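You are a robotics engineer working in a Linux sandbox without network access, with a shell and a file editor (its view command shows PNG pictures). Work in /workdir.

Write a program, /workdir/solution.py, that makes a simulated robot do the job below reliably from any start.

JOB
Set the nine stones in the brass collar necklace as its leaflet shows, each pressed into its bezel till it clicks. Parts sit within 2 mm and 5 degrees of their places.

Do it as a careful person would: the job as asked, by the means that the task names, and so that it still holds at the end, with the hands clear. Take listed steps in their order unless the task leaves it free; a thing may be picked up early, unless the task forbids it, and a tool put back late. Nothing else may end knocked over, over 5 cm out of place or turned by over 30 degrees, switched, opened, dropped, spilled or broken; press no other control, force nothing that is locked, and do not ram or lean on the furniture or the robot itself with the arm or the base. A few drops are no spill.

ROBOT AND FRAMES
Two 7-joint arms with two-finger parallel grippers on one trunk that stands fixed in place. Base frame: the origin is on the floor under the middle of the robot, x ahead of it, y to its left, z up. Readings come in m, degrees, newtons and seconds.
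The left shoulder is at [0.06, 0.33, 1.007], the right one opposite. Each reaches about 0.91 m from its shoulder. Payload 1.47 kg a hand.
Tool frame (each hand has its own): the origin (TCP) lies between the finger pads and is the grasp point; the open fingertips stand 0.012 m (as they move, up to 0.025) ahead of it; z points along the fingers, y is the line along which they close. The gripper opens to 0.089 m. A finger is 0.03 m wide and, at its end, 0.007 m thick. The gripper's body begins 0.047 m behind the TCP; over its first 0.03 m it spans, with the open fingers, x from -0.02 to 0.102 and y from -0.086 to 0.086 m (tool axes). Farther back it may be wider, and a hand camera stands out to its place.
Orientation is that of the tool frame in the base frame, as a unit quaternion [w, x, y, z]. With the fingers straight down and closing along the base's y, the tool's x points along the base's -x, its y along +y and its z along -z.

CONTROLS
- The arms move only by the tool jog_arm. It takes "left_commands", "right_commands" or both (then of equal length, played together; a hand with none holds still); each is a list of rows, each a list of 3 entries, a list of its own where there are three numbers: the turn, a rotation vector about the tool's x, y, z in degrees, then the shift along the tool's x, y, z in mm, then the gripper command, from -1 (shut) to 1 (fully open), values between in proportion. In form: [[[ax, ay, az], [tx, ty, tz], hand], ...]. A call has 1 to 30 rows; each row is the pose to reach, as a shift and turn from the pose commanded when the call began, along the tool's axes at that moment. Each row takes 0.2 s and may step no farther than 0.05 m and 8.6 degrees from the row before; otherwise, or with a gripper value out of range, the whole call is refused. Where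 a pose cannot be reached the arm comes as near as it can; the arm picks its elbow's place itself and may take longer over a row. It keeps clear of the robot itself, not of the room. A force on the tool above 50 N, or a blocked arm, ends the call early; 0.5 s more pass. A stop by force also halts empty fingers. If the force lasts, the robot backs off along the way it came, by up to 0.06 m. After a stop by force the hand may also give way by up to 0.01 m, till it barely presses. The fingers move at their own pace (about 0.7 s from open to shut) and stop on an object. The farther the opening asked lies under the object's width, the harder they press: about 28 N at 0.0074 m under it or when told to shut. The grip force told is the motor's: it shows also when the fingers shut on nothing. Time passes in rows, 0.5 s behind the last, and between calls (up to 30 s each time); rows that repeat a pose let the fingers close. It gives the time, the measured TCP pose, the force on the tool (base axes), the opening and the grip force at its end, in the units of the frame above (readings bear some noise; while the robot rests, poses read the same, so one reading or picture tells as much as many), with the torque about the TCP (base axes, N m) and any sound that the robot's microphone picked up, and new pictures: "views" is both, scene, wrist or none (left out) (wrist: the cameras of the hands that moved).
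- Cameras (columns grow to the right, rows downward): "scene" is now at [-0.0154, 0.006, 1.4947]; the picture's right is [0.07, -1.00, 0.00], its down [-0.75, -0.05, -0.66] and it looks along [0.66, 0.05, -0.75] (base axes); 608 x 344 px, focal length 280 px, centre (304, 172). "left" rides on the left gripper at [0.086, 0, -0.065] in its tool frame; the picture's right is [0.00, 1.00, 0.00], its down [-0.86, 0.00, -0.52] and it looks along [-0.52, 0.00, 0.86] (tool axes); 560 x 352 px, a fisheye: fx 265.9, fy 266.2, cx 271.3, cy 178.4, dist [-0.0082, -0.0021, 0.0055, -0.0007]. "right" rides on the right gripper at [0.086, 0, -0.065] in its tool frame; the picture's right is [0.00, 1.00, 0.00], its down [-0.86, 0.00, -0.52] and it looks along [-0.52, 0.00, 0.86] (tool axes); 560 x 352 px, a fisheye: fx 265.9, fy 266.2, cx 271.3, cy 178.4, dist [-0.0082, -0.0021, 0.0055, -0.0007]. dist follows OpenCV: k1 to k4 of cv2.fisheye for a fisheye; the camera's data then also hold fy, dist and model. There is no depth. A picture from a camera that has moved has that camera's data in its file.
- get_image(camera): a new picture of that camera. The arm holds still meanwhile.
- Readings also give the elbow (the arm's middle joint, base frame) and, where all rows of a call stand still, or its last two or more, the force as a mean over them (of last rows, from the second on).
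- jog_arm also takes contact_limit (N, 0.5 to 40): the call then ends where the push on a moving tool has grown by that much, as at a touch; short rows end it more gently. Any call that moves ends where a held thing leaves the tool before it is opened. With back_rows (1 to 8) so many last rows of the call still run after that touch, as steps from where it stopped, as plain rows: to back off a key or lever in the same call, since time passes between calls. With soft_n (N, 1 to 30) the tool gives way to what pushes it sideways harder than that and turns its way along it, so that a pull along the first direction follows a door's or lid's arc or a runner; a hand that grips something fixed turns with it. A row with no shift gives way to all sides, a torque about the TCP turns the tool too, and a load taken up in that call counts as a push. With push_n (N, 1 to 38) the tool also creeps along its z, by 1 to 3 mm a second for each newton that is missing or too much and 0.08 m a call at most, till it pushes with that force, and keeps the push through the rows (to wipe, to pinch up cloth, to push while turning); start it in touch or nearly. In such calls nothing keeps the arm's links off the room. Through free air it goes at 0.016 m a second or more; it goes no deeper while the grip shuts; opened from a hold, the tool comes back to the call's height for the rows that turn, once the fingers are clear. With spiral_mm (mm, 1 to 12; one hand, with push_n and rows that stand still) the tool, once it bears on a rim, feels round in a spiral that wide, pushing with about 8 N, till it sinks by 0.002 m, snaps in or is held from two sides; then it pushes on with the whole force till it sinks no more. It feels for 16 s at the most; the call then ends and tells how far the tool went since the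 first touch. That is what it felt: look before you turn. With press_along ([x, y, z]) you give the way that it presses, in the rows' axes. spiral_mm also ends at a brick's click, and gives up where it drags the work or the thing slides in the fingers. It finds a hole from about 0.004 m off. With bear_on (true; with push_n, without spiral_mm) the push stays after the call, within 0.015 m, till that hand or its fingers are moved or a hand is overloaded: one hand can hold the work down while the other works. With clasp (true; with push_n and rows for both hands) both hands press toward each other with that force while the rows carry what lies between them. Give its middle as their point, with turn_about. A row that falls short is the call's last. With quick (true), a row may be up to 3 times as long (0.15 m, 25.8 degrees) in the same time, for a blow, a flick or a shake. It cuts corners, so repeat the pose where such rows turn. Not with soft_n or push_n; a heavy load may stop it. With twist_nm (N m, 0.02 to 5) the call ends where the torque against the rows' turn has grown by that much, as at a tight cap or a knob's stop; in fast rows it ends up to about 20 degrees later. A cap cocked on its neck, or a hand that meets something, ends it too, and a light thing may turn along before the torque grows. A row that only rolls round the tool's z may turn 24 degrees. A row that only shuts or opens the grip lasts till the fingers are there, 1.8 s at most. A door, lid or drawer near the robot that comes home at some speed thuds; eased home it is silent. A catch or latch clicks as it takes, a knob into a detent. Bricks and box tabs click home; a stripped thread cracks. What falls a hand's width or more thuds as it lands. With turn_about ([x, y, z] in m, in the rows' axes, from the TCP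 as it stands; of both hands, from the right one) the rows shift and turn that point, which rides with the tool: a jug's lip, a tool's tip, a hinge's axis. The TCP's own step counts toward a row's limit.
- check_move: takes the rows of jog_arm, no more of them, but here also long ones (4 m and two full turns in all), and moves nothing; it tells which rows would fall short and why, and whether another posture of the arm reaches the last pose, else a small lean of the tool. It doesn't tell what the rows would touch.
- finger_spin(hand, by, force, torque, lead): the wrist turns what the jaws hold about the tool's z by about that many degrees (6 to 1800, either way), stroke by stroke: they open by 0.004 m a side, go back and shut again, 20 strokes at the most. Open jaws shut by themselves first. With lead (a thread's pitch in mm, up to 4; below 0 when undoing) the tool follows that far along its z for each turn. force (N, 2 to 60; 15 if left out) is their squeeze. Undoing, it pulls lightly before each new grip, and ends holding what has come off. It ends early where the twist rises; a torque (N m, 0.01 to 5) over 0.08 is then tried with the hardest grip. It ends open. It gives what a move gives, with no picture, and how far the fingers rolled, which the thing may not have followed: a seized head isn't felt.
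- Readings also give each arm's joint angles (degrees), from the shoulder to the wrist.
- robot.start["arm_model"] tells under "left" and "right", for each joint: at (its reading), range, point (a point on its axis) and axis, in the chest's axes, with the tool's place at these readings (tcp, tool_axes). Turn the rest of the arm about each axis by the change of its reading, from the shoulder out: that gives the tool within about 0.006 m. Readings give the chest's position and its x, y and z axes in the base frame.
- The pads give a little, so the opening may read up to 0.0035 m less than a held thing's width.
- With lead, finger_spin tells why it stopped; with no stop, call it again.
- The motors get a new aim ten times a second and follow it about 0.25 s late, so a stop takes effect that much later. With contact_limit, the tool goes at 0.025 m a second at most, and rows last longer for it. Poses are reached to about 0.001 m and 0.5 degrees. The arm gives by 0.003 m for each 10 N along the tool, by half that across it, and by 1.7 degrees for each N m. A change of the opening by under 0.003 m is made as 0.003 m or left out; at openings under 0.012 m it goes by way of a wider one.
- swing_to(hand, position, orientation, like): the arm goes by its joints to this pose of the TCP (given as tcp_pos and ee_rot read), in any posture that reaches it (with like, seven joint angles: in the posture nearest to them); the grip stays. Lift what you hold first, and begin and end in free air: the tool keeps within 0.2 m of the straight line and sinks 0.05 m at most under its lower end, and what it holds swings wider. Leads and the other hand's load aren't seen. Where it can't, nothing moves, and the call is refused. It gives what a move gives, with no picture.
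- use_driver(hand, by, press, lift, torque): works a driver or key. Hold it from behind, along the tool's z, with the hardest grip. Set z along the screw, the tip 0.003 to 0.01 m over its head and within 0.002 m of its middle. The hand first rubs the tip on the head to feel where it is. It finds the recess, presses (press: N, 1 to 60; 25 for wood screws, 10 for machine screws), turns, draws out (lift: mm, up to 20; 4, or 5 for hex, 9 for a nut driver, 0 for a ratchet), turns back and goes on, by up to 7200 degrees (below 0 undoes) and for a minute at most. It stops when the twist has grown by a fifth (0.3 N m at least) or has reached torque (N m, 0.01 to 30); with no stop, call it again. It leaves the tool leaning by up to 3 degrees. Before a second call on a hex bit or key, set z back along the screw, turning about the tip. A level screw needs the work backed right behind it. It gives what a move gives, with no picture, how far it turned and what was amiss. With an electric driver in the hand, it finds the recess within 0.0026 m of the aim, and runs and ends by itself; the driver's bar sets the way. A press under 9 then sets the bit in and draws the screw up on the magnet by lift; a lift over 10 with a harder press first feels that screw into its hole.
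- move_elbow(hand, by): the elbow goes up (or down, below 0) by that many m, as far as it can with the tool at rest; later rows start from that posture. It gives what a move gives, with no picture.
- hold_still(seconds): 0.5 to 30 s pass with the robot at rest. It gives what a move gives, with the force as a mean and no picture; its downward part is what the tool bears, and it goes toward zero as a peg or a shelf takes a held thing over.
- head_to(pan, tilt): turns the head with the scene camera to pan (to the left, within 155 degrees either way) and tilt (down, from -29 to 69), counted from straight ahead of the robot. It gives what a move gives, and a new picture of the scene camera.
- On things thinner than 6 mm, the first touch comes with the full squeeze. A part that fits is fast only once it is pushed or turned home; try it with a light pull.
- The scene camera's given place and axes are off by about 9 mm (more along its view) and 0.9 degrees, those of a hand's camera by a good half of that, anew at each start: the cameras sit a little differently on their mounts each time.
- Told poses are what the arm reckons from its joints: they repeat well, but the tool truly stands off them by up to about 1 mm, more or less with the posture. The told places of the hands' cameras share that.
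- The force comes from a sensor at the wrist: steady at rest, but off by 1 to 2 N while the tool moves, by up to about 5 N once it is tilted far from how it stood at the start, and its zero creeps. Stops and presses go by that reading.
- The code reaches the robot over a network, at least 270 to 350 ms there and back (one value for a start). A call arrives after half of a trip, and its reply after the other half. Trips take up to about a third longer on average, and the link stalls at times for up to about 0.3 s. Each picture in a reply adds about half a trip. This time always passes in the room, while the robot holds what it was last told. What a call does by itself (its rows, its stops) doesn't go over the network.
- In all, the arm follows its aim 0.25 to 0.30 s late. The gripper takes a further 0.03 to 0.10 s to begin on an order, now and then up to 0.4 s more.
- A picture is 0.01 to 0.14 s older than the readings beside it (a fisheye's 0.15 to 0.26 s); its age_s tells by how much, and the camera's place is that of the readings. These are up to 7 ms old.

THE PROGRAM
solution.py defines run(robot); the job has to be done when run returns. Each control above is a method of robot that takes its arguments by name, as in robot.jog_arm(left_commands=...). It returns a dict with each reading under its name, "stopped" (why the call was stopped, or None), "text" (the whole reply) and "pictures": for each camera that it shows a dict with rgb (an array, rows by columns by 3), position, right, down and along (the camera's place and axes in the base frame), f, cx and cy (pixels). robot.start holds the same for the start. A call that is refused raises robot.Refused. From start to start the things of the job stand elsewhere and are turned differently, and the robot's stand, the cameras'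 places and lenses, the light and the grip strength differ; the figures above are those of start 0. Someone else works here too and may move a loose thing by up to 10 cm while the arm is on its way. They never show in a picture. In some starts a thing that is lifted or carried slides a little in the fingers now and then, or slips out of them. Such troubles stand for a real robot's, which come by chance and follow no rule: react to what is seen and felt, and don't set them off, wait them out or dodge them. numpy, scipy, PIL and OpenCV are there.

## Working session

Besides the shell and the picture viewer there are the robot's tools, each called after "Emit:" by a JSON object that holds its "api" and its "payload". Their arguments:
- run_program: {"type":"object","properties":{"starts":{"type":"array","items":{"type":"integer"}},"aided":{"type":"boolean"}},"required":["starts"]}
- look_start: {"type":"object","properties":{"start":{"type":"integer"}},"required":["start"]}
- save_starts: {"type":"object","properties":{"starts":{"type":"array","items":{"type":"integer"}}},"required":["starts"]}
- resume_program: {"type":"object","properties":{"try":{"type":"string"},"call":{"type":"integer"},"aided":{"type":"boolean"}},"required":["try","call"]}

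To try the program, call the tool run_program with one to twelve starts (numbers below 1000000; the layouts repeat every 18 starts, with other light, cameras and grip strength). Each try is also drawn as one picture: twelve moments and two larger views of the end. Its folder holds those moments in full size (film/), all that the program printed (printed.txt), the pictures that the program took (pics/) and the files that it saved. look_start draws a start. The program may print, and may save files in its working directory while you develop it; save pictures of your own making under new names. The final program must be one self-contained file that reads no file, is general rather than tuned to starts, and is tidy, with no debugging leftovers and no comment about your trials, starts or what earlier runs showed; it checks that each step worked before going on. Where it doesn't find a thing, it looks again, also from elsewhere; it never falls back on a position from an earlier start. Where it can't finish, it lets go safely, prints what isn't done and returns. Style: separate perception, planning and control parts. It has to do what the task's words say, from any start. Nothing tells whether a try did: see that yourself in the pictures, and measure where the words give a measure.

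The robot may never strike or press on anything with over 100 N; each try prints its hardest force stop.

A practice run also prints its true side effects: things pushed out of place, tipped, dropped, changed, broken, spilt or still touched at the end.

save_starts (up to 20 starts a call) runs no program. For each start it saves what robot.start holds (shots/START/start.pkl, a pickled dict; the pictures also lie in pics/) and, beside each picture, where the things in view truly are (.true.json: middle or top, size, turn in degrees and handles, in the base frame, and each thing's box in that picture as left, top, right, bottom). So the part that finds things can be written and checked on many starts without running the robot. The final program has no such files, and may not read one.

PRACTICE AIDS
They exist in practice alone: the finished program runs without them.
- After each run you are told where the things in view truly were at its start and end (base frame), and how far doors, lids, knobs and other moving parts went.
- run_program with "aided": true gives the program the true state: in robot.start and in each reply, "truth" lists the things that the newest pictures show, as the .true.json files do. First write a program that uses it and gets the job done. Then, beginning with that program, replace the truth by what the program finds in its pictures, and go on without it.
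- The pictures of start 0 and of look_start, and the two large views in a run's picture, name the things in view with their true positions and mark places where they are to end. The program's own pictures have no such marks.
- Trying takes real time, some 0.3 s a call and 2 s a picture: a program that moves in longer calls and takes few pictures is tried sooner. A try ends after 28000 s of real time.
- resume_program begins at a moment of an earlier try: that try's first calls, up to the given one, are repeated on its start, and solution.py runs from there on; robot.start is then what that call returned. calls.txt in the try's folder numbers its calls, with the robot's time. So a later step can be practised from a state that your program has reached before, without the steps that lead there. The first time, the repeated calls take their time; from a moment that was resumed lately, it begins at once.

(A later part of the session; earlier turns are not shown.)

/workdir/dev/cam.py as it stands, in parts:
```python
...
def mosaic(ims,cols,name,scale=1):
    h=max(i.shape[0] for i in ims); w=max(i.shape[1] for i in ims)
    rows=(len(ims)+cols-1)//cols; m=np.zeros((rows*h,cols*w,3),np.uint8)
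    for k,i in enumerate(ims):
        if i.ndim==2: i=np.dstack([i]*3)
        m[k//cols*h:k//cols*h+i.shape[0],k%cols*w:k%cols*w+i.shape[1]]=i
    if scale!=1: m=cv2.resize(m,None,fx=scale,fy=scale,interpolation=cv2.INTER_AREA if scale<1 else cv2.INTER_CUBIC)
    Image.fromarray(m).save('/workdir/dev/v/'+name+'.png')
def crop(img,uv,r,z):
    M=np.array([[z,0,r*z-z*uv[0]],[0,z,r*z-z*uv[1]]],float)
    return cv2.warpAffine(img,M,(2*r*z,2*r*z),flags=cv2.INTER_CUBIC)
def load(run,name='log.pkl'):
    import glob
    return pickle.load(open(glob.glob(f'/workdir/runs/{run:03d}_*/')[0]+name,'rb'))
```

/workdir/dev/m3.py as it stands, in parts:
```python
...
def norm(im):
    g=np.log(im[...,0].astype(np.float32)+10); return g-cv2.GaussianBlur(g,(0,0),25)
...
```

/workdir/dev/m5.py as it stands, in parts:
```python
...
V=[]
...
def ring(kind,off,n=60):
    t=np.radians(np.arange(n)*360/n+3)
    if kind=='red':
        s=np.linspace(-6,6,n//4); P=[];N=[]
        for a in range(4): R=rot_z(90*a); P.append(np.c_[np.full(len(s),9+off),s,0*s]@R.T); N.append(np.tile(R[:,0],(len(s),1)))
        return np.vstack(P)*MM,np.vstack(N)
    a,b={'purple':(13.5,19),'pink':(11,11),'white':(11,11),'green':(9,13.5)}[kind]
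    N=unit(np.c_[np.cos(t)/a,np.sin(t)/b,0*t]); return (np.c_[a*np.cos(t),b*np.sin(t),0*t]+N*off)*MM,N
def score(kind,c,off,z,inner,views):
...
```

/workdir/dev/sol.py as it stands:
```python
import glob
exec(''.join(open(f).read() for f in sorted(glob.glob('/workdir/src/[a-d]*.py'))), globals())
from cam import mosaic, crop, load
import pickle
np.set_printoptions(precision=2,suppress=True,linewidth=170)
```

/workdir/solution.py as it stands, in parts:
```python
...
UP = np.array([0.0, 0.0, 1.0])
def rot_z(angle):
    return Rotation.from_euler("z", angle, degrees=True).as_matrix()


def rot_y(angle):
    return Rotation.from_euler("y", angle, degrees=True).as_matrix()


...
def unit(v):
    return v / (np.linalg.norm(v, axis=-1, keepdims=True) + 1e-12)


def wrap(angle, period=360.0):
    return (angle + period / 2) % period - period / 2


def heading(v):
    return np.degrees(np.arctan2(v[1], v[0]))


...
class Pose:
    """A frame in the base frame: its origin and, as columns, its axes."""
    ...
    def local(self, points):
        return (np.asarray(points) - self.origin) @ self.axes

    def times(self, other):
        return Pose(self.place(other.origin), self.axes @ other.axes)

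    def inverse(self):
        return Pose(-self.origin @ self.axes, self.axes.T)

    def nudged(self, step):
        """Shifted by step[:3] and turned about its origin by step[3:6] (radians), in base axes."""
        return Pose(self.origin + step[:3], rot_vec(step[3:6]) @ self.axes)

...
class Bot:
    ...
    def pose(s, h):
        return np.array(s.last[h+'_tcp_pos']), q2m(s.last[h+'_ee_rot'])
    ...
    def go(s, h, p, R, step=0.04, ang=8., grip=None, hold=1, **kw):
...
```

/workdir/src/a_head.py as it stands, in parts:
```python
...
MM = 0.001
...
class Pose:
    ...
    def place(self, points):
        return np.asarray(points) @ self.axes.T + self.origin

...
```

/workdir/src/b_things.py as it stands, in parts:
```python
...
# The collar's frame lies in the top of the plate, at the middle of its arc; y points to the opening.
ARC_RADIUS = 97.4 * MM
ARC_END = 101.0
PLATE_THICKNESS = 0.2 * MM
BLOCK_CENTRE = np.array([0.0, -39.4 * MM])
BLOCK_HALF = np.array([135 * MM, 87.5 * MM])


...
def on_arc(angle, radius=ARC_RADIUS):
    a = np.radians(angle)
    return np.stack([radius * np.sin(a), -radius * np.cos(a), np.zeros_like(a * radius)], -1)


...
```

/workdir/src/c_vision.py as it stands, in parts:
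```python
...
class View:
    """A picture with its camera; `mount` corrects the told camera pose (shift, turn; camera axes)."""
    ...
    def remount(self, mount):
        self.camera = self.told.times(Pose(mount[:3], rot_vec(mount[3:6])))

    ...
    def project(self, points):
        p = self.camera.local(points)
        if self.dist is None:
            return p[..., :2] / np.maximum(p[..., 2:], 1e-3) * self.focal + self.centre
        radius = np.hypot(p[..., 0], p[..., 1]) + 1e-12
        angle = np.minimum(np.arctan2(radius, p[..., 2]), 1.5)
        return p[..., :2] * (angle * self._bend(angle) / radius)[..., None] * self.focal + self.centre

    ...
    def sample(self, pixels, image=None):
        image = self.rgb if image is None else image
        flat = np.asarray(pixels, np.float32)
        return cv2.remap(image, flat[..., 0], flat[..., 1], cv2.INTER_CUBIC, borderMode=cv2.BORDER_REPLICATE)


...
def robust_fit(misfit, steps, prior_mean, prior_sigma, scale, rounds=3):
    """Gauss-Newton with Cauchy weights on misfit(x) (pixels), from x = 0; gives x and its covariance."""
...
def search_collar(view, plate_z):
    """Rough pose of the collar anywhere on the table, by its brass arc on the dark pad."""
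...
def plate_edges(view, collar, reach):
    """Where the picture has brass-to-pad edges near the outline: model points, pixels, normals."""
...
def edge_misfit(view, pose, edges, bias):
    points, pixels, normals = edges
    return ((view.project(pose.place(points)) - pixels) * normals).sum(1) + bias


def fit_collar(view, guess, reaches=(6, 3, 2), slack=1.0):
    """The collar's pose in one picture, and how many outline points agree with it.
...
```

```bash
cd /workdir/dev; cat > m6.py <<'EOF'
from m5 import *
ims=[]
for kind,a in (('pink',24.7),('green',46.5),('white',68),('red',90)):
    for sg in (1,-1):
        c=on_arc(sg*a)[:2]/MM
        def f(q): return -(score(kind,q[:2],1.9,0,False,V)+score(kind,q[:2],1.9,4.5,False,V)+score(kind,q[:2],.4,4.5,True,V)+score(kind,q[:2],.4,0,True,V))
        r=minimize(f,c,method='Nelder-Mead',options=dict(initial_simplex=np.vstack([c,c+np.eye(2)*.4]),xatol=.02,fatol=1e-4))
        q=r.x; print(kind,q,'R %.2f ang %.2f'%(np.hypot(*q[:2]),np.degrees(np.arctan2(q[0],-q[1]))),round(r.fun,3))
        if kind=='red':
            d=[np.linalg.norm(v.camera.origin-p.place(np.r_[q,0]*MM)) for v,p,g in V]
            for i in np.argsort(d)[:4]:
                v,p,g=V[i]; u=v.project(p.place(np.r_[q,2]*MM)); im=crop(v.rgb.astype(np.uint8),u,36,5)
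                for off,z,col in ((1.9,0,(255,0,0)),(1.9,4.5,(0,255,0)),(.4,4.5,(0,200,255))):
                    for w in (v.project(p.place(ring(kind,off,16)[0]+np.r_[q,z]*MM))-u)*5+180: cv2.circle(im,tuple(int(round(k)) for k in w),1,col,-1)
                ims.append(im)
mosaic(ims,4,'a')
EOF
python3 m6.py
```

```text
33
pink [ 40.63 -88.52] R 97.40 ang 24.65 -2.129
pink [-40.46 -88.65] R 97.44 ang -24.53 -2.214
green [ 70.38 -67.46] R 97.50 ang 46.21 -1.857
green [-70.2 -67.6] R 97.46 ang -46.08 -2.555
white [ 90.42 -37.69] R 97.96 ang 67.37 -1.719
white [-89.76 -37.83] R 97.40 ang -67.15 -2.476
red [98.75 -1.73] R 98.77 ang 89.00 -1.538
red [-97.3   -1.17] R 97.31 ang -89.31 -2.126
```

View /workdir/dev/v/a.png

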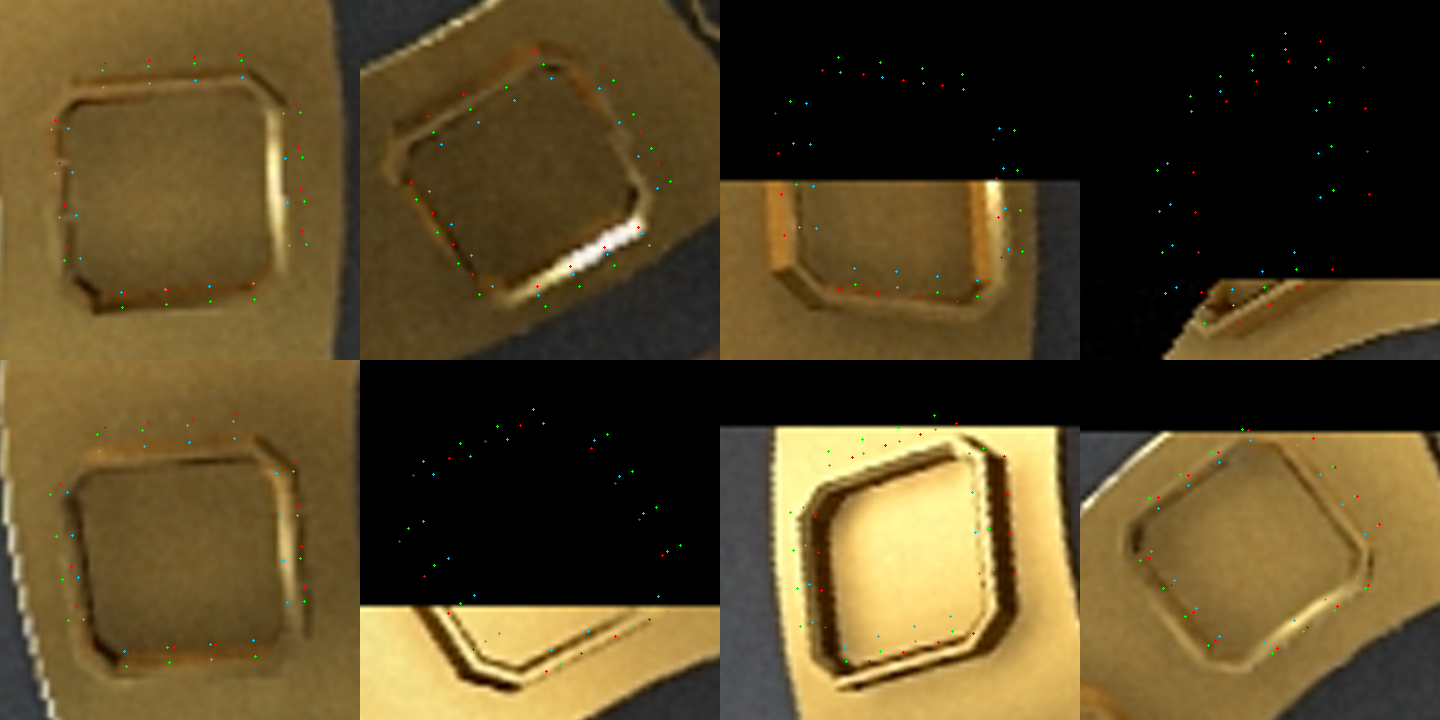

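```bash
cd /workdir; python3 - <<'EOF'
s=open('src/b_things.py').read()
s=s.replace('ARC_RADIUS = 97.4 * MM','ARC_RADIUS = 97.5 * MM')
s=s.replace('PLATE_THICKNESS = 0.2 * MM\n','PLATE_THICKNESS = 0.2 * MM\nPAD_DEPTH = 1.5 * MM            # the dark pad under the plate\'s top\nRIM_HEIGHT = 4.5 * MM\n')
s+='''STONE_HEIGHT = 15 * MM
STONE_WALL = 9 * MM             # straight wall over the flat base; the dome sits on it
# Height over the base and width, as a part of the whole, of the rings that make up a stone.
STONE_RINGS = [(0.0, 0.92), (1.0, 1.0), (9.0, 1.0), (10.3, 0.976), (11.5, 0.91), (12.5, 0.815),
               (13.4, 0.68), (14.2, 0.5), (14.8, 0.26), (15.0, 0.05)]


@dataclass(eq=False)
class Kind:
    """A kind of stone. Its frame lies in the middle of its box, z toward the dome, y along its length."""
    name: str
    half: tuple                 # half width and half length
    cut: str
    bezel_angles: tuple         # where its bezels lie on the arc

    def __post_init__(self):
        a, b = self.half
        if self.cut == "square":
            short = a - 2 * MM
            girdle = np.array([[sx * x, sy * y] for sx in (1, -1) for sy in (1, -1)
                               for x, y in ((a, short), (short, a))])
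        else:
            t = np.radians(np.arange(0, 360, 10))
            girdle = np.c_[a * np.cos(t), b * np.sin(t)]
        self.points = np.vstack([np.c_[girdle * scale, np.full(len(girdle), z * MM - STONE_HEIGHT / 2)]
                                 for z, scale in STONE_RINGS])
        self.symmetry = {"round": None, "oval": 180.0, "square": 90.0}[self.cut]

    def extent(self, direction):
        """How far the stone reaches from its middle along directions given in its own axes."""
        return (np.asarray(direction) @ self.points.T).max(-1)


# In the order of the leaflet's steps.
KINDS = [Kind("purple", (13.5 * MM, 18.8 * MM), "oval", (0.0,)),
         Kind("pink", (11.2 * MM, 11.2 * MM), "round", (24.57, -24.57)),
         Kind("green", (9.0 * MM, 13.5 * MM), "oval", (46.14, -46.14)),
         Kind("white", (11.2 * MM, 11.2 * MM), "round", (67.2, -67.2)),
         Kind("red", (9.0 * MM, 9.0 * MM), "square", (89.8, -89.8))]

LEAFLET_WIDTH = 0.42
LEAFLET_HEIGHT = 0.265
LEAFLET_LEAN = 22.0


'''
open('src/b_things.py','w').write(s)
EOF
cat > src/e_plan.py <<'EOF'
# ======================================================================================
# Planning
# ======================================================================================

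DOWN = np.diag([-1.0, 1.0, -1.0])
TIP = 25 * MM                   # nearly shut fingertips ahead of the TCP
FULL_OPENING = 88.8 * MM
FINGER_HALF = 15 * MM
CAMERA_PLACE = np.array([0.086, 0.0, -0.065])
CAMERA_ALONG = np.array([-0.518, 0.0, 0.856])
SHOULDER = {"left": np.array([0.06, 0.33, 1.007]), "right": np.array([0.06, -0.33, 1.007])}
HANDED = {"left": 1, "right": -1}
UPPER_ARM, FOREARM, WRIST_OFFSET, HAND_LENGTH = 0.2977, 0.3512, 0.076, 0.247
FOREARM_CRANK = np.radians(12.8)
LONGEST_STRETCH, EASY_STRETCH, SHORTEST_STRETCH = 0.640, 0.615, 0.20


@dataclass
class Stance:
    """A pose of the hand with its closing line level. A positive lean lifts the camera's side."""
    tip: np.ndarray
    yaw: float
    lean: float = 0.0

    @property
    def axes(self):
        return rot_z(self.yaw) @ rot_y(self.lean) @ DOWN

    @property
    def tool(self):
        axes = self.axes
        return Pose(self.tip - TIP * axes[:, 2], axes)

    def shifted(self, shift):
        return Stance(self.tip + shift, self.yaw, self.lean)

    def at_least(self, z):
        return self.shifted(max(z - self.tip[2], 0.0) * UP)

    def toward(self, other, part):
        return Stance(self.tip + part * (other.tip - self.tip), self.yaw + part * (other.yaw - self.yaw),
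                      self.lean + part * (other.lean - self.lean))


def stance_of(tool):
    yaw = heading(tool.axes[:, 1]) - 90.0
    along = rot_z(-yaw) @ tool.axes[:, 2]
    return Stance(tool.place([0, 0, TIP]), yaw, np.degrees(np.arctan2(-along[0], -along[2])))


def looking_at(target, distance, yaw, lean):
    axes = Stance(target, yaw, lean).axes
    return Stance(target - axes @ (CAMERA_ALONG * distance + CAMERA_PLACE - [0, 0, TIP]), yaw, lean)


# ---------------------------------------------------------------------------- reach

def posture(side, stance):
    """With the elbow up: the shoulder-to-wrist distance, the wrist's bend and the last joint's angle."""
    tool = stance.tool
    x, _, z = tool.axes.T
    flange = tool.origin - HAND_LENGTH * z - SHOULDER[side]
    forearm = unit(flange)
    for _ in range(8):
        outward = unit(forearm - (forearm @ z) * z)
        wrist = flange - WRIST_OFFSET * outward
        stretch = np.linalg.norm(wrist)
        cosine = (FOREARM ** 2 + stretch ** 2 - UPPER_ARM ** 2) / (2 * FOREARM * stretch)
        slope = np.arcsin(wrist[2] / stretch) - np.arccos(np.clip(cosine, -1, 1)) - FOREARM_CRANK
        forearm = unit(forearm + np.append(unit(wrist[:2]) * np.cos(slope), np.sin(slope)))
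    roll = np.degrees(np.arctan2(np.cross(x, outward) @ z, x @ outward))
    return stretch, np.degrees(np.arccos(forearm @ z)), HANDED[side] * roll


def strain(side, stance):
    """0 for an easy stance, more near the arm's limits, infinite beyond them."""
    stretch, bend, roll = posture(side, stance)
    if not SHORTEST_STRETCH < stretch < LONGEST_STRETCH or bend < 22 or abs(roll) > 160:
        return np.inf
    return (max(stretch - EASY_STRETCH, 0) / 0.02) ** 2 + (max(abs(roll) - 120, 0) / 40) ** 2 \
        + (max(35 - bend, 0) / 13) ** 2


# ---------------------------------------------------------------------------- clearance

def hand_boxes(opening):
    """Low and high corners of boxes, in the tool frame, that hold the hand."""
    gap = opening / 2 / MM
    tip = np.sqrt(55 ** 2 - (gap - 8.9) ** 2) - 30
    boxes = [[(-38, -62, -160), (38, 62, -47)], [(-62, -20, -125), (-38, 20, -75)],
             [(38, -20, -120), (104, 20, -50)], [(-50, -50, -300), (50, 50, -160)]]
    for width, thickness, low, high in ((15, 7, -25, 0), (12, 13, -45, -11), (16, 28, -60, -42), (16, 48, -95, -55)):
        boxes.append([(-width, gap, tip + low), (width, gap + thickness, tip + high)])
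        boxes.append([(-width, -gap - thickness, tip + low), (width, -gap, tip + high)])
    return np.array(boxes, float) * MM


def box_corners(boxes):
    choice = np.array([[i, j, k] for i in (0, 1) for j in (0, 1) for k in (0, 1)])
    return boxes[:, choice, np.arange(3)]


def clearance(stance, opening, obstacles):
    """The least distance between the hand and the obstacle points; 0 where one lies in the hand."""
    points = stance.tool.local(obstacles)
    points = points[(abs(points[:, :2]).max(1) < 0.15) & (points[:, 2] < 0.07)][:, None]
    if not len(points):
        return 0.045
    boxes = hand_boxes(opening)
    outside = np.maximum(np.maximum(boxes[:, 0] - points, points - boxes[:, 1]), 0)
    return min(np.sqrt((outside ** 2).sum(-1).min()), 0.045)


def lowest_point(stance, opening):
    return stance.tool.place(box_corners(hand_boxes(opening)))[..., 2].min()


def leaflet_points(leaflet):
    """Points on the leaflet's face; its frame lies in the middle of its foot, x pointing away."""
    y, z = np.meshgrid(np.linspace(-0.52, 0.52, 31) * LEAFLET_WIDTH, np.linspace(0, LEAFLET_HEIGHT, 19))
    return leaflet.place(np.c_[z.ravel() * np.tan(np.radians(LEAFLET_LEAN)), y.ravel(), z.ravel()])


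# ---------------------------------------------------------------------------- routes

def between(start, end, step=0.04, turn=8.0):
    """Stances from after `start` to `end`, none farther from the last than one row may go."""
    angle = np.hypot(end.yaw - start.yaw, end.lean - start.lean)
    count = int(max(1, np.ceil(np.linalg.norm(end.tip - start.tip) / step), np.ceil(angle / turn)))
    return [start.toward(end, k / count) for k in range(1, count + 1)]


def unwound(side, start, roll, goal):
    """The goal with its yaw counted on from the start the way round that the last joint allows."""
    swing = heading(goal.tip - SHOULDER[side]) - heading(start.tip - SHOULDER[side])
    turn = HANDED[side] * (posture(side, goal)[2] - roll) + swing
    return Stance(goal.tip, start.yaw + turn + wrap(goal.yaw - start.yaw - turn), goal.lean)


def route(side, start, goal, travel_z, opening, obstacles):
    """Stances that lead up, across and down; across nearer to the shoulder where it is tight."""
    def high(stance):
        return stance.at_least(travel_z + FINGER_HALF * abs(np.sin(np.radians(stance.lean))))

    def drawn_in(stance, by):
        offset = (stance.tip - SHOULDER[side]) * [1, 1, 0]
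        by = np.clip(np.linalg.norm(offset) - 0.42, 0, by)
        return stance.shifted(-unit(offset) * by + UP * by * 0.2)

    first, last = high(start), high(goal)
    best = (-np.inf, None)
    for by in (0.0, 0.04, 0.08, 0.13, 0.2):
        corners = [first, drawn_in(first, by), drawn_in(last, by), last] if by else [first, last]
        across = [s for a, b in zip(corners, corners[1:]) for s in between(a, b)]
        room = [min(clearance(s, opening, obstacles) - 0.012, LONGEST_STRETCH - posture(side, s)[0])
                for s in [first] + across]
        score = min(room) - min(room[0], room[-1], 0.0)
        if score > best[0]:
            best = (score, across)
        if score > -1 * MM:
            break
    rise = between(start, first, 0.025) if first.tip[2] > start.tip[2] + MM else []
    sink = between(last, goal, 0.025) if last.tip[2] > goal.tip[2] else []
    return rise + ([first] if rise else []) + best[1] + ([last] if sink else []) + sink


# ---------------------------------------------------------------------------- where to look from

def parking(side):
    return Stance(np.array([0.36, 0.47 * HANDED[side], 0.97]), 75.0 * HANDED[side])


def best_stances(side, make, yaws, leans, obstacles, opening=FULL_OPENING, price=lambda yaw, lean: 0.0):
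    """Of the stances make(yaw, lean), the set that is easiest to reach and clear of the obstacles."""
    best = (np.inf, None)
    for lean in leans:
        for yaw in yaws:
            stances = make(yaw, lean)
            cost = price(yaw, lean)
            for stance in stances:
                cost += strain(side, stance) if cost < best[0] else 0
            if cost < best[0]:
                room = min(clearance(stance, opening, obstacles) for stance in stances)
                cost += np.inf if room < 8 * MM else (max(0.02 - room, 0) / 0.01) ** 2
                best = min(best, (cost, stances), key=lambda option: option[0])
    return best[1]


def view_near(side, target, distance, yaw, lean, obstacles):
    """A stance that looks at the target, as nearly from the way asked as can be."""
    def make(y, l):
        aim = looking_at(target, distance, y, l)
        offset = (aim.tip - SHOULDER[side]) * [1, 1, 0]
        excess = np.clip(posture(side, aim)[0] - EASY_STRETCH, 0, 0.12)
        return [aim.shifted(-unit(offset) * excess)]

    found = best_stances(side, make, yaw + np.array([0, 15, -15, 30, -30, 50, -50, 75, -75]),
                         lean + np.array([0, -10, 10]), obstacles,
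                         price=lambda y, l: ((y - yaw) / 30) ** 2 + ((l - lean) / 12) ** 2)
    return found[0] if found else None


def stone_views(side, place, yaw_now, obstacles):
    """Three stances, turned alike, that see a stone from well different sides."""
    for spread in (1.0, 0.7, 0.45):
        def make(yaw, lean):
            shifts = np.array([(55, 95, 0), (55, -95, 0), (-35, 0, 0)]) * MM * spread
            return [Stance(place + rot_z(yaw) @ shift + UP * (0.034 + 0.0004 * abs(lean)), yaw, lean)
                    for shift in shifts]

        found = best_stances(side, make, np.arange(0.0, 360.0, 20.0), (0.0, 10.0, -10.0, 20.0), obstacles,
                             price=lambda yaw, lean: (wrap(yaw - yaw_now) / 150) ** 2 + (lean / 15) ** 2)
        if found:
            return found
    return None


EOF
cat > src/g_control.py <<'EOF'
# ======================================================================================
# Control
# ======================================================================================

class Trouble(Exception):
    """A step did not work; the job looks again and goes on from what it sees."""


class Arm:
    """One arm with its gripper and its camera."""

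    def __init__(self, robot, side):
        self.robot, self.side = robot, side
        self.reply = robot.start
        self.aim = self.tool                # the pose that the arm is told to hold
        self.grip = 1.0
        self.mount = np.zeros(6)
        self.clicks = 0

    def read(self, name):
        return np.array(self.reply[f"{self.side}_{name}"], float)

    @property
    def tool(self):
        w, x, y, z = self.read("ee_rot")
        return Pose(self.read("tcp_pos"), Rotation.from_quat([x, y, z, w]).as_matrix())

    @property
    def stance(self):
        return stance_of(self.tool)

    @property
    def opening(self):
        return float(self.read("opening"))

    def jog(self, poses, **options):
        """One call through these tool poses; says whether it was stopped."""
        rows = [[Rotation.from_matrix(self.aim.axes.T @ pose.axes).as_rotvec(degrees=True).tolist(),
                 (self.aim.local(pose.origin) / MM).tolist(), self.grip] for pose in poses]
        self.reply = self.robot.jog_arm(**{f"{self.side}_commands": rows}, **options)
        self.clicks += any(line.startswith("heard") and ("snap" in line or "click" in line)
                           for line in self.reply["text"].splitlines())
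        stopped = bool(self.reply["stopped"])
        self.aim = self.tool if stopped else poses[-1]
        TRACE.append((self.side, self.aim, self.tool, self.read("joint angles"), self.read("elbow"), len(poses), self.reply["text"]))
        return stopped

    def follow(self, stances):
        poses = [stance.tool for stance in stances + stances[-1:]]
        for first in range(0, len(poses), 20):
            if self.jog(poses[first:first + 20]):
                raise Trouble(f"the {self.side} arm {self.reply['stopped']}")
        if np.linalg.norm(self.tool.origin - self.aim.origin) > 4 * MM:
            self.aim = self.tool
            raise Trouble(f"the {self.side} arm fell short")

    def travel(self, goal, travel_z, obstacles):
        start = stance_of(self.aim)
        goal = unwound(self.side, start, self.read("joint angles")[6], goal)
        self.follow(route(self.side, start, goal, travel_z, self.opening, obstacles))

    def set_opening(self, opening):
        self.grip = float(np.clip(2 * opening / FULL_OPENING - 1, -1, 1))
        self.jog([self.aim] * 3)

    def look(self):
        picture = self.robot.get_image(camera=self.side)["pictures"][self.side]
        SHOTS.append(dict(pic=picture, side=self.side, tag=TAG[0], tool=(self.tool.origin, self.tool.axes), opening=self.opening, mount=self.mount.copy()))
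        return View(picture, self.mount)


TRACE, SHOTS, TAG = [], [], [None]
EOF
cat >> src/c_vision.py <<'EOF'
def calibrate(views, collar):
    """The camera's mount and the collar's pose from views of the resting collar, and the worst misfit."""
    count = len(views)
    poses = [fit_collar(view, collar, (20, 12, 6, 3), slack=10)[0] for view in views]
    seen = [view.camera.inverse().times(pose) for view, pose in zip(views, poses)]
    mean_yaw = heading(sum(pose.axes[:, 0] for pose in poses))
    level = Pose(np.append(np.median([pose.origin[:2] for pose in poses], 0), collar.origin[2]), rot_z(mean_yaw))
    edges = [plate_edges(view, pose, 2) for view, pose in zip(views, poses)]
    if min(len(found[0]) for found in edges) < 40:
        return np.zeros(6), collar, np.inf

    def misfit(x):
        parts = []
        for i, view in enumerate(views):
            view.remount(x[:6])
            parts.append(edge_misfit(view, level.nudged(x[6:12] + x[13 + 6 * i:19 + 6 * i]), edges[i], x[12]))
        return np.concatenate(parts)

    pose_steps = [1e-5] * 3 + [1e-4] * 3
    sigma = [4 * MM] * 3 + [0.008] * 3 + [0.02, 0.02, 0.5 * MM, 1e-3, 1e-3, 0.1, 0.3] \
        + ([0.25 * MM] * 3 + [0.0012] * 3) * count
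    total = np.zeros(len(sigma))
    for scale in (4.0, 1.0, 0.3, 0.3):
        total += robust_fit(lambda x: misfit(total + x), pose_steps * 2 + [0.1] + pose_steps * count,
                            -total, sigma, scale)[0]
    misfit(total)
    collar = level.nudged(total[6:12])
    worst = max(np.linalg.norm(view.camera.times(pose).origin - collar.origin) for view, pose in zip(views, seen))
    return total[:6], Pose(collar.origin, rot_z(collar.yaw)), worst


EOF
cat > dev/collect.py <<'EOF'
import pickle
def run(robot):
    arms={s:Arm(robot,s) for s in HANDED}; NONE=np.zeros((0,3)); truth={}
    def note(r):
        for t in r.get('truth') or []:
            if 'stone' in t['name'] and 'board' not in t['name']: truth[(t['name'],tuple(t['centre']))]=t
            else: truth[t['name']]=t
    note(robot.start)
    for s,a in arms.items(): a.travel(parking(s),0.97,NONE)
    r=robot.head_to(pan=0,tilt=50); note(r); scene=r['pictures']['scene']
    collar=search_collar(View(scene),0.772); mid=collar.place(np.append(BLOCK_CENTRE,0))
    L=truth.get('necklace leaflet'); 
    lp=Pose(np.array(L['centre'][:2]+[0.74]),rot_z(L['yaw']+90)) if L else Pose(np.array([mid[0]+0.24,mid[1],0.74]),np.eye(3))
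    obs=leaflet_points(lp.shifted(lp.axes[:,0]*-0.0965))
    orig=robot.get_image; TR=[]
    class R2:
        def __getattr__(s,n): return getattr(robot,n)
        def get_image(s,camera): r=orig(camera=camera); note(r); TR.append(r.get('truth')); return r
    for a in arms.values(): a.robot=R2()
    cal={}
    for s,a in arms.items():
        sg=HANDED[s]; az=heading(mid-SHOULDER[s]); views=[]
        try:
            TAG[0]='over'
            for off,yaw,lean in (((0.0,0.31),70,20),((0.04,0.22),40,15),((0.1,0.06),5,-5)):
                st=view_near(s,mid+[off[0],off[1]*sg,-0.03],0.36,yaw*sg,lean,obs); a.travel(st,0.85,obs); a.look()
            TAG[0]='cal'
            for rel,lean in ((40,-10),(100,20),(160,-10),(210,25),(260,0)):
                st=view_near(s,mid,0.215,az+rel*sg,lean,obs)
                if st is None: print('no view',rel); continue
                a.travel(st,0.83,obs); views.append(a.look())
            c=search_collar(views[-1],0.772)
            a.mount,c,worst=calibrate(views,c); cal[s]=a.mount
            print(s,(a.mount[:3]/MM).round(2),np.degrees(a.mount[3:]).round(2),(c.origin/MM).round(2),round(c.yaw,2),'worst',round(worst/MM,2))
            for k,t in list(truth.items()):
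                if isinstance(k,tuple) and (t['centre'][1]-mid[1])*sg>0:
                    TAG[0]=t; sv=stone_views(s,np.array(t['centre']),a.stance.yaw,obs)
                    if sv is None: print('no views',k); continue
                    for st in sv: a.travel(st,0.79,obs); a.look()
        except Trouble as e: print('TROUBLE',e,TAG[0])
        a.travel(parking(s),0.85,obs)
    for x,t in zip(SHOTS,TR): x['truth']=t
    pickle.dump(dict(shots=SHOTS,cal=cal,scene=scene,truth=truth,trace=[(s,a.origin,a.axes,t.origin,t.axes,j,e,n,x) for s,a,t,j,e,n,x in TRACE]),open('log.pkl','wb'))
EOF
cat src/[a-g]*.py dev/collect.py > solution.py; sed -i 's/\[a-d\]/[a-f]/' dev/sol.py; cd dev; python3 -c "
from sol import *
for r in load(4)[:12]+load(3)[:1]:
    st=r['state']; w,x,y,z=st['left_ee_rot']; s=stance_of(Pose(np.array(st['left_tcp_pos']),Rotation.from_quat([x,y,z,w]).as_matrix())); print(round(s.yaw),round(s.lean),np.array(posture('left',s)),st['left_joint angles'][3:])
print(posture('right',Stance(np.array([0.3736,-0.1174,1.06]),0.)))
"
```

```text
-10 19 [   0.65  105.01 -156.31] [18.1, 11.7, 109.6, -156.4]
-10 -5 [   0.52   50.71 -149.46] [96.6, 2.9, 50.6, -153.4]
40 20 [   0.59   75.8  -117.8 ] [70.2, 26.4, 77.7, -121.1]
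40 -5 [  0.55  58.44 -96.72] [87.5, 6.9, 58.2, -104.2]
-270 20 [  0.51  46.27 -74.76] [99.6, 34.7, 49.7, -81.2]
90 -5 [  0.58  67.39 -48.95] [75.0, 15.3, 68.3, -59.3]
-220 20 [ 0.46 28.19 -5.88] [111.9, 28.3, 31.3, -23.3]
-220 -5 [ 0.6  72.7  -2.72] [66.7, 24.0, 75.5, -14.5]
-170 20 [ 0.5  42.38 68.21] [104.1, 21.6, 41.2, 38.7]
-170 -5 [ 0.59 69.26 42.62] [70.9, 32.8, 75.2, 28.2]
-120 20 [  0.58  71.9  112.9 ] [75.7, 25.2, 73.0, 88.2]
-120 -5 [ 0.55 59.63 89.77] [83.4, 42.0, 69.4, 70.3]
0 -45 [  0.45  32.85 -93.45] [114.6, -58.5, 32.3, -93.8]
(np.float64(0.44424793824964887), np.float64(82.4572238328046), np.float64(-145.86533285989884))
```

Emit:
{"api": "run_program", "payload": {"starts": [0,14], "aided": true}}

```text
start 0: the program ran to its end; ended at 149 s after 87 calls; force stops 0; side effects: none; picture: runs/007_start0/film.png
truly, at the start (base frame, m): brass collar on its setting block middle [0.645, 0.011, 0.758], turned 2.0 degrees; square red stone middle [0.599, 0.209, 0.752], turned -17.0 degrees; round white stone middle [0.605, -0.291, 0.753], turned 168.0 degrees; oval green stone middle [0.621, -0.245, 0.753], turned 3.0 degrees; round pink stone middle [0.684, 0.338, 0.753], turned 43.0 degrees; large purple stone middle [0.537, 0.346, 0.751], turned -102.0 degrees; round pink stone middle [0.617, -0.174, 0.752], turned -165.0 degrees; oval green stone middle [0.751, 0.26, 0.753], turned 51.0 degrees; round white stone middle [0.7, 0.296, 0.753], turned -67.0 degrees; square red stone middle [0.758, -0.195, 0.751], turned 117.0 degrees
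truly, at the end (base frame, m): brass collar on its setting block middle [0.645, 0.011, 0.758], turned 2.0 degrees; square red stone middle [0.599, 0.209, 0.752], turned -17.0 degrees; round white stone middle [0.605, -0.291, 0.753], turned 168.0 degrees; oval green stone middle [0.621, -0.245, 0.753], turned 3.0 degrees; round pink stone middle [0.684, 0.338, 0.753], turned 43.0 degrees; large purple stone middle [0.537, 0.346, 0.751], turned -102.0 degrees; round pink stone middle [0.617, -0.174, 0.752], turned -165.0 degrees; oval green stone middle [0.751, 0.26, 0.753], turned 51.0 degrees; round white stone middle [0.7, 0.296, 0.753], turned -67.0 degrees; square red stone middle [0.758, -0.195, 0.751], turned 117.0 degrees; grey stone board middle [0.649, 0.283, 0.743], turned -85.0 degrees; blue stone board middle [0.655, -0.251, 0.743], turned -100.0 degrees
left [-0.55  1.01  1.4 ] [-0.    0.38 -0.72] [643.74  51.24 772.2 ] 2.02 worst 0.63
right [ 1.78 -3.54 -3.35] [ 0.23 -0.12  0.52] [644.22  50.45 772.14] 1.8 worst 0.96
no views ('square red stone', (0.758, -0.195, 0.751))

start 14: the program ran to its end; ended at 156 s after 87 calls; force stops 0; side effects: none; picture: runs/007_start14/film.png
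truly, at the start (base frame, m): brass collar on its setting block middle [0.585, 0.123, 0.758], turned 160.0 degrees; square red stone middle [0.731, 0.328, 0.747], turned -3.0 degrees; round white stone middle [0.709, -0.086, 0.751], turned 70.0 degrees; oval green stone middle [0.525, -0.131, 0.747], turned -17.0 degrees; round pink stone middle [0.526, 0.408, 0.753], turned -28.0 degrees; large purple stone middle [0.521, 0.322, 0.753], turned -65.0 degrees; round pink stone middle [0.531, -0.194, 0.747], turned 111.0 degrees; oval green stone middle [0.622, 0.408, 0.753], turned 140.0 degrees; round white stone middle [0.639, 0.312, 0.753], turned -76.0 degrees; square red stone middle [0.667, -0.123, 0.753], turned 83.0 degrees; blue stone board middle [0.66, -0.151, 0.743], turned -97.0 degrees; grey stone board middle [0.6, 0.376, 0.743], turned -93.0 degrees
truly, at the end (base frame, m): brass collar on its setting block middle [0.585, 0.123, 0.758], turned 160.0 degrees; square red stone middle [0.731, 0.328, 0.747], turned -3.0 degrees; round white stone middle [0.709, -0.086, 0.751], turned 70.0 degrees; oval green stone middle [0.525, -0.131, 0.747], turned -17.0 degrees; round pink stone middle [0.526, 0.408, 0.753], turned -28.0 degrees; large purple stone middle [0.521, 0.322, 0.753], turned -65.0 degrees; round pink stone middle [0.531, -0.194, 0.747], turned 111.0 degrees; oval green stone middle [0.622, 0.408, 0.753], turned 140.0 degrees; round white stone middle [0.639, 0.312, 0.753], turned -76.0 degrees; square red stone middle [0.667, -0.123, 0.753], turned 83.0 degrees; grey stone board middle [0.6, 0.376, 0.743], turned -93.0 degrees
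left [ 1.12 -2.93 -6.24] [0.37 0.09 0.21] [571.18  85.33 771.83] -199.98 worst 0.16
no views ('square red stone', (0.731, 0.328, 0.747))
right [ 1.53 -1.32  3.31] [-0.73  0.7  -0.05] [571.69  85.82 771.95] -199.98 worst 0.24
```

```bash
cd /workdir/dev; cat > t2.py <<'EOF'
from sol import *
ims=[]
for s in (0,14):
    D=pickle.load(open(f'../runs/007_start{s}/log.pkl','rb'))
    E=np.array([np.r_[(t-a)*1000,Rotation.from_matrix(tR@aR.T).as_rotvec(degrees=True)] for _,a,aR,t,tR,j,e,n,x in D['trace']])
    print(E.mean(0),E.std(0),abs(E).max(0))
    for k in range(2,len(E),4): print(D['trace'][k][0],E[k],D['trace'][k][5].round(),D['trace'][k][6])
    ims+=[x['pic']['rgb'][::-1,::-1] for x in D['shots'] if x['tag']=='over']
mosaic(ims,3,'a')
EOF
python3 t2.py
```

```text
[ 0.04 -0.22  0.   -0.03 -0.   -0.05] [0.29 0.33 0.31 0.11 0.13 0.1 ] [0.64 1.1  0.78 0.31 0.32 0.23]
right [-0.1  -0.7  -0.1  -0.04  0.32 -0.14] [  24.  -38.  -40.  138.  -24.   75. -107.] [-0.06 -0.42  1.26]
left [ 0.03  0.12 -0.73 -0.05  0.2   0.05] [  38.   30.   -5.   92.   -6.   51. -132.] [0.21 0.22 1.23]
left [ 0.5   0.12  0.46  0.01  0.26 -0.22] [ 48.  51. -39.  63.  30.  76.  64.] [0.25 0.16 1.16]
left [ 0.47  0.03 -0.2  -0.11 -0.04 -0.23] [ 34.  52. -39.  76.  34.  63.  32.] [0.29 0.21 1.15]
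left [ 0.3  -0.12  0.2  -0.11 -0.04 -0.12] [ 60.  -2. -69. 147.  -3.  33.  34.] [0.11 0.35 1.3 ]
left [ 0.34 -0.3   0.08  0.01  0.02 -0.11] [ 24.  59. -32.  62.  31.  57.  -8.] [0.32 0.25 1.12]
left [-0.2   0.4   0.2  -0.02 -0.16 -0.11] [  25.  -39.  -40.  138.  -25.   75. -107.] [-0.07  0.43  1.26]
right [-0.22 -0.5  -0.43 -0.05  0.22  0.05] [  65.   38.  -39.   89.   20.   54. -147.] [ 0.18 -0.15  1.21]
right [-0.26 -0.01 -0.44 -0.31  0.14 -0.06] [ 57.  63. -64.  58.  53.  85.  58.] [ 0.25 -0.13  1.12]
right [-0.3   0.02  0.3   0.04  0.11  0.01] [ 77.  43. -76. 126.  53.  56.   9.] [ 0.16 -0.14  1.21]
right [-0.33 -0.13 -0.1   0.    0.    0.01] [ 64.  60. -60.  81.  53.  70.  38.] [ 0.22 -0.11  1.13]
[-0.25  0.05 -0.02  0.02 -0.04  0.04] [0.32 0.35 0.33 0.11 0.13 0.14] [0.89 0.82 0.85 0.24 0.31 0.38]
left [-0.05  0.18 -0.26  0.24  0.04  0.3 ] [ 114.  -36. -113.   84.  -15.   88. -110.] [0.18 0.48 1.23]
left [ 0.17  0.4   0.16  0.07  0.31 -0.  ] [ 138.  -39. -115.  105.  -18.   56.  -74.] [0.24 0.43 1.22]
left [-0.47  0.23 -0.3   0.    0.   -0.1 ] [ 134.  -34. -128.  114.  -35.   49.   86.] [0.22 0.44 1.23]
left [-0.23 -0.07 -0.4   0.16 -0.04 -0.16] [ 71. -16. -72. 152. -27.  36.  81.] [0.08 0.41 1.29]
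left [-0.41  0.2   0.3   0.15 -0.07  0.24] [ 131.  -48. -129.   93.  -42.   60.   55.] [0.25 0.48 1.18]
left [-0.89 -0.    0.85 -0.15 -0.17  0.22] [ 62. -56. -60. 132. -46.  86. -60.] [-0.01  0.55  1.19]
right [-0.37 -0.37 -0.28  0.1  -0.05  0.07] [  53.   36.  -19.   68.    8.   74. -139.] [ 0.2  -0.17  1.21]
right [-0.05  0.44 -0.21  0.13 -0.07 -0.03] [ 88.  45. -52.  94.  31.  37.  18.] [ 0.11 -0.1   1.19]
right [-0.27 -0.14 -0.29 -0.05  0.24 -0.02] [ 58.  59. -51.  80.  39.  45.  25.] [ 0.23 -0.12  1.13]
right [-0.32 -0.04 -0.5   0.    0.   -0.04] [ 91.  16. -80. 144.  27.  37.  10.] [ 0.11 -0.24  1.29]
right [-0.41  0.82 -0.2  -0.02 -0.11 -0.04] [ 55.  58. -45.  69.  40.  68.  30.] [ 0.25 -0.13  1.13]
```

View /workdir/dev/v/a.png

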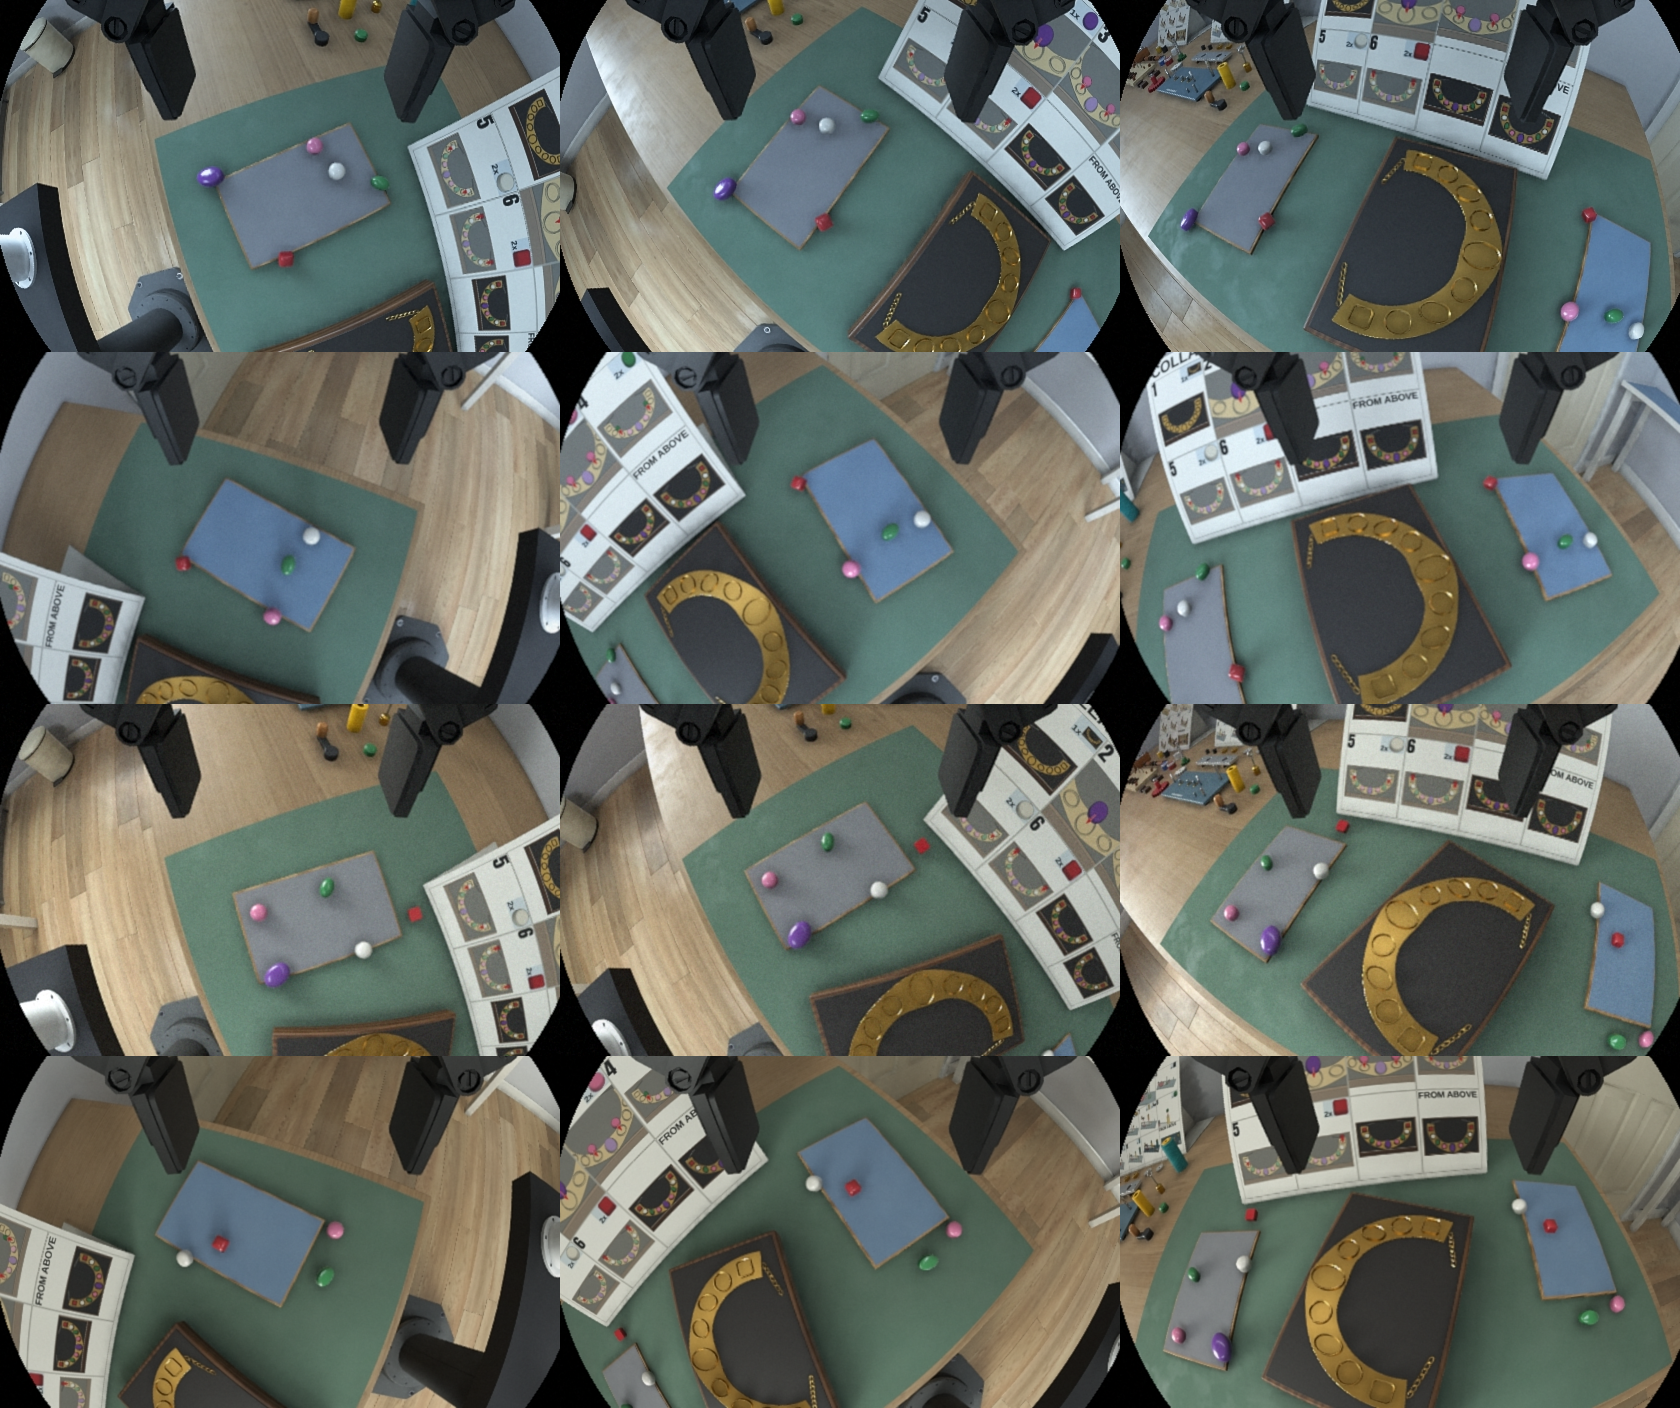

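```bash
cd /workdir/dev; cat > m7.py <<'EOF'
from sol import *
from scipy.optimize import minimize
x=np.load('m2.npy'); mount=np.r_[x[:3]/1000,np.radians(x[3:6])]
V=[View(r['pic'],mount) for r in load(3)[:7]]
def tex(q,ys,ss):
    P=Pose(np.array([0.826,-0.026,0.74]),rot_z(q[2])); y,s=np.meshgrid(ys,ss); a=np.radians(q[1])
    G=P.place(np.dstack([q[0]*MM+s*np.sin(a),y,s*np.cos(a)]))
    return [v.sample(v.project(G)) for v in V]
def f(q):
    T=np.array([cv2.GaussianBlur(t.mean(2),(0,0),1.5) for t in tex(q,np.arange(.19,-.19,-.002),np.arange(.24,.02,-.002))])
    T=(T-T.mean((1,2),keepdims=True))/T.std((1,2),keepdims=True); return abs(T-np.median(T,0)).mean()
r=minimize(f,[-96,22,-9],method='Nelder-Mead',options=dict(initial_simplex=np.vstack([[-96,22,-9],np.array([-96,22,-9])+np.diag([5,4,1])]))); print(r.x,r.fun)
im=np.median(tex(r.x,np.arange(.25,-.25,-.0005),np.arange(.32,-.03,-.0005)),0).clip(0,255).astype(np.uint8)
for y in (-.21,.21): cv2.line(im,(int((.25-y)*2000),0),(int((.25-y)*2000),700),(255,0,0))
for s in (0,.28,.3): cv2.line(im,(0,int((.32-s)*2000)),(1000,int((.32-s)*2000)),(255,0,0))
mosaic([im],1,'a',0.8)
EOF
python3 m7.py
```

```text
[-101.26   30.94   -8.6 ] 0.12098171561956406
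```

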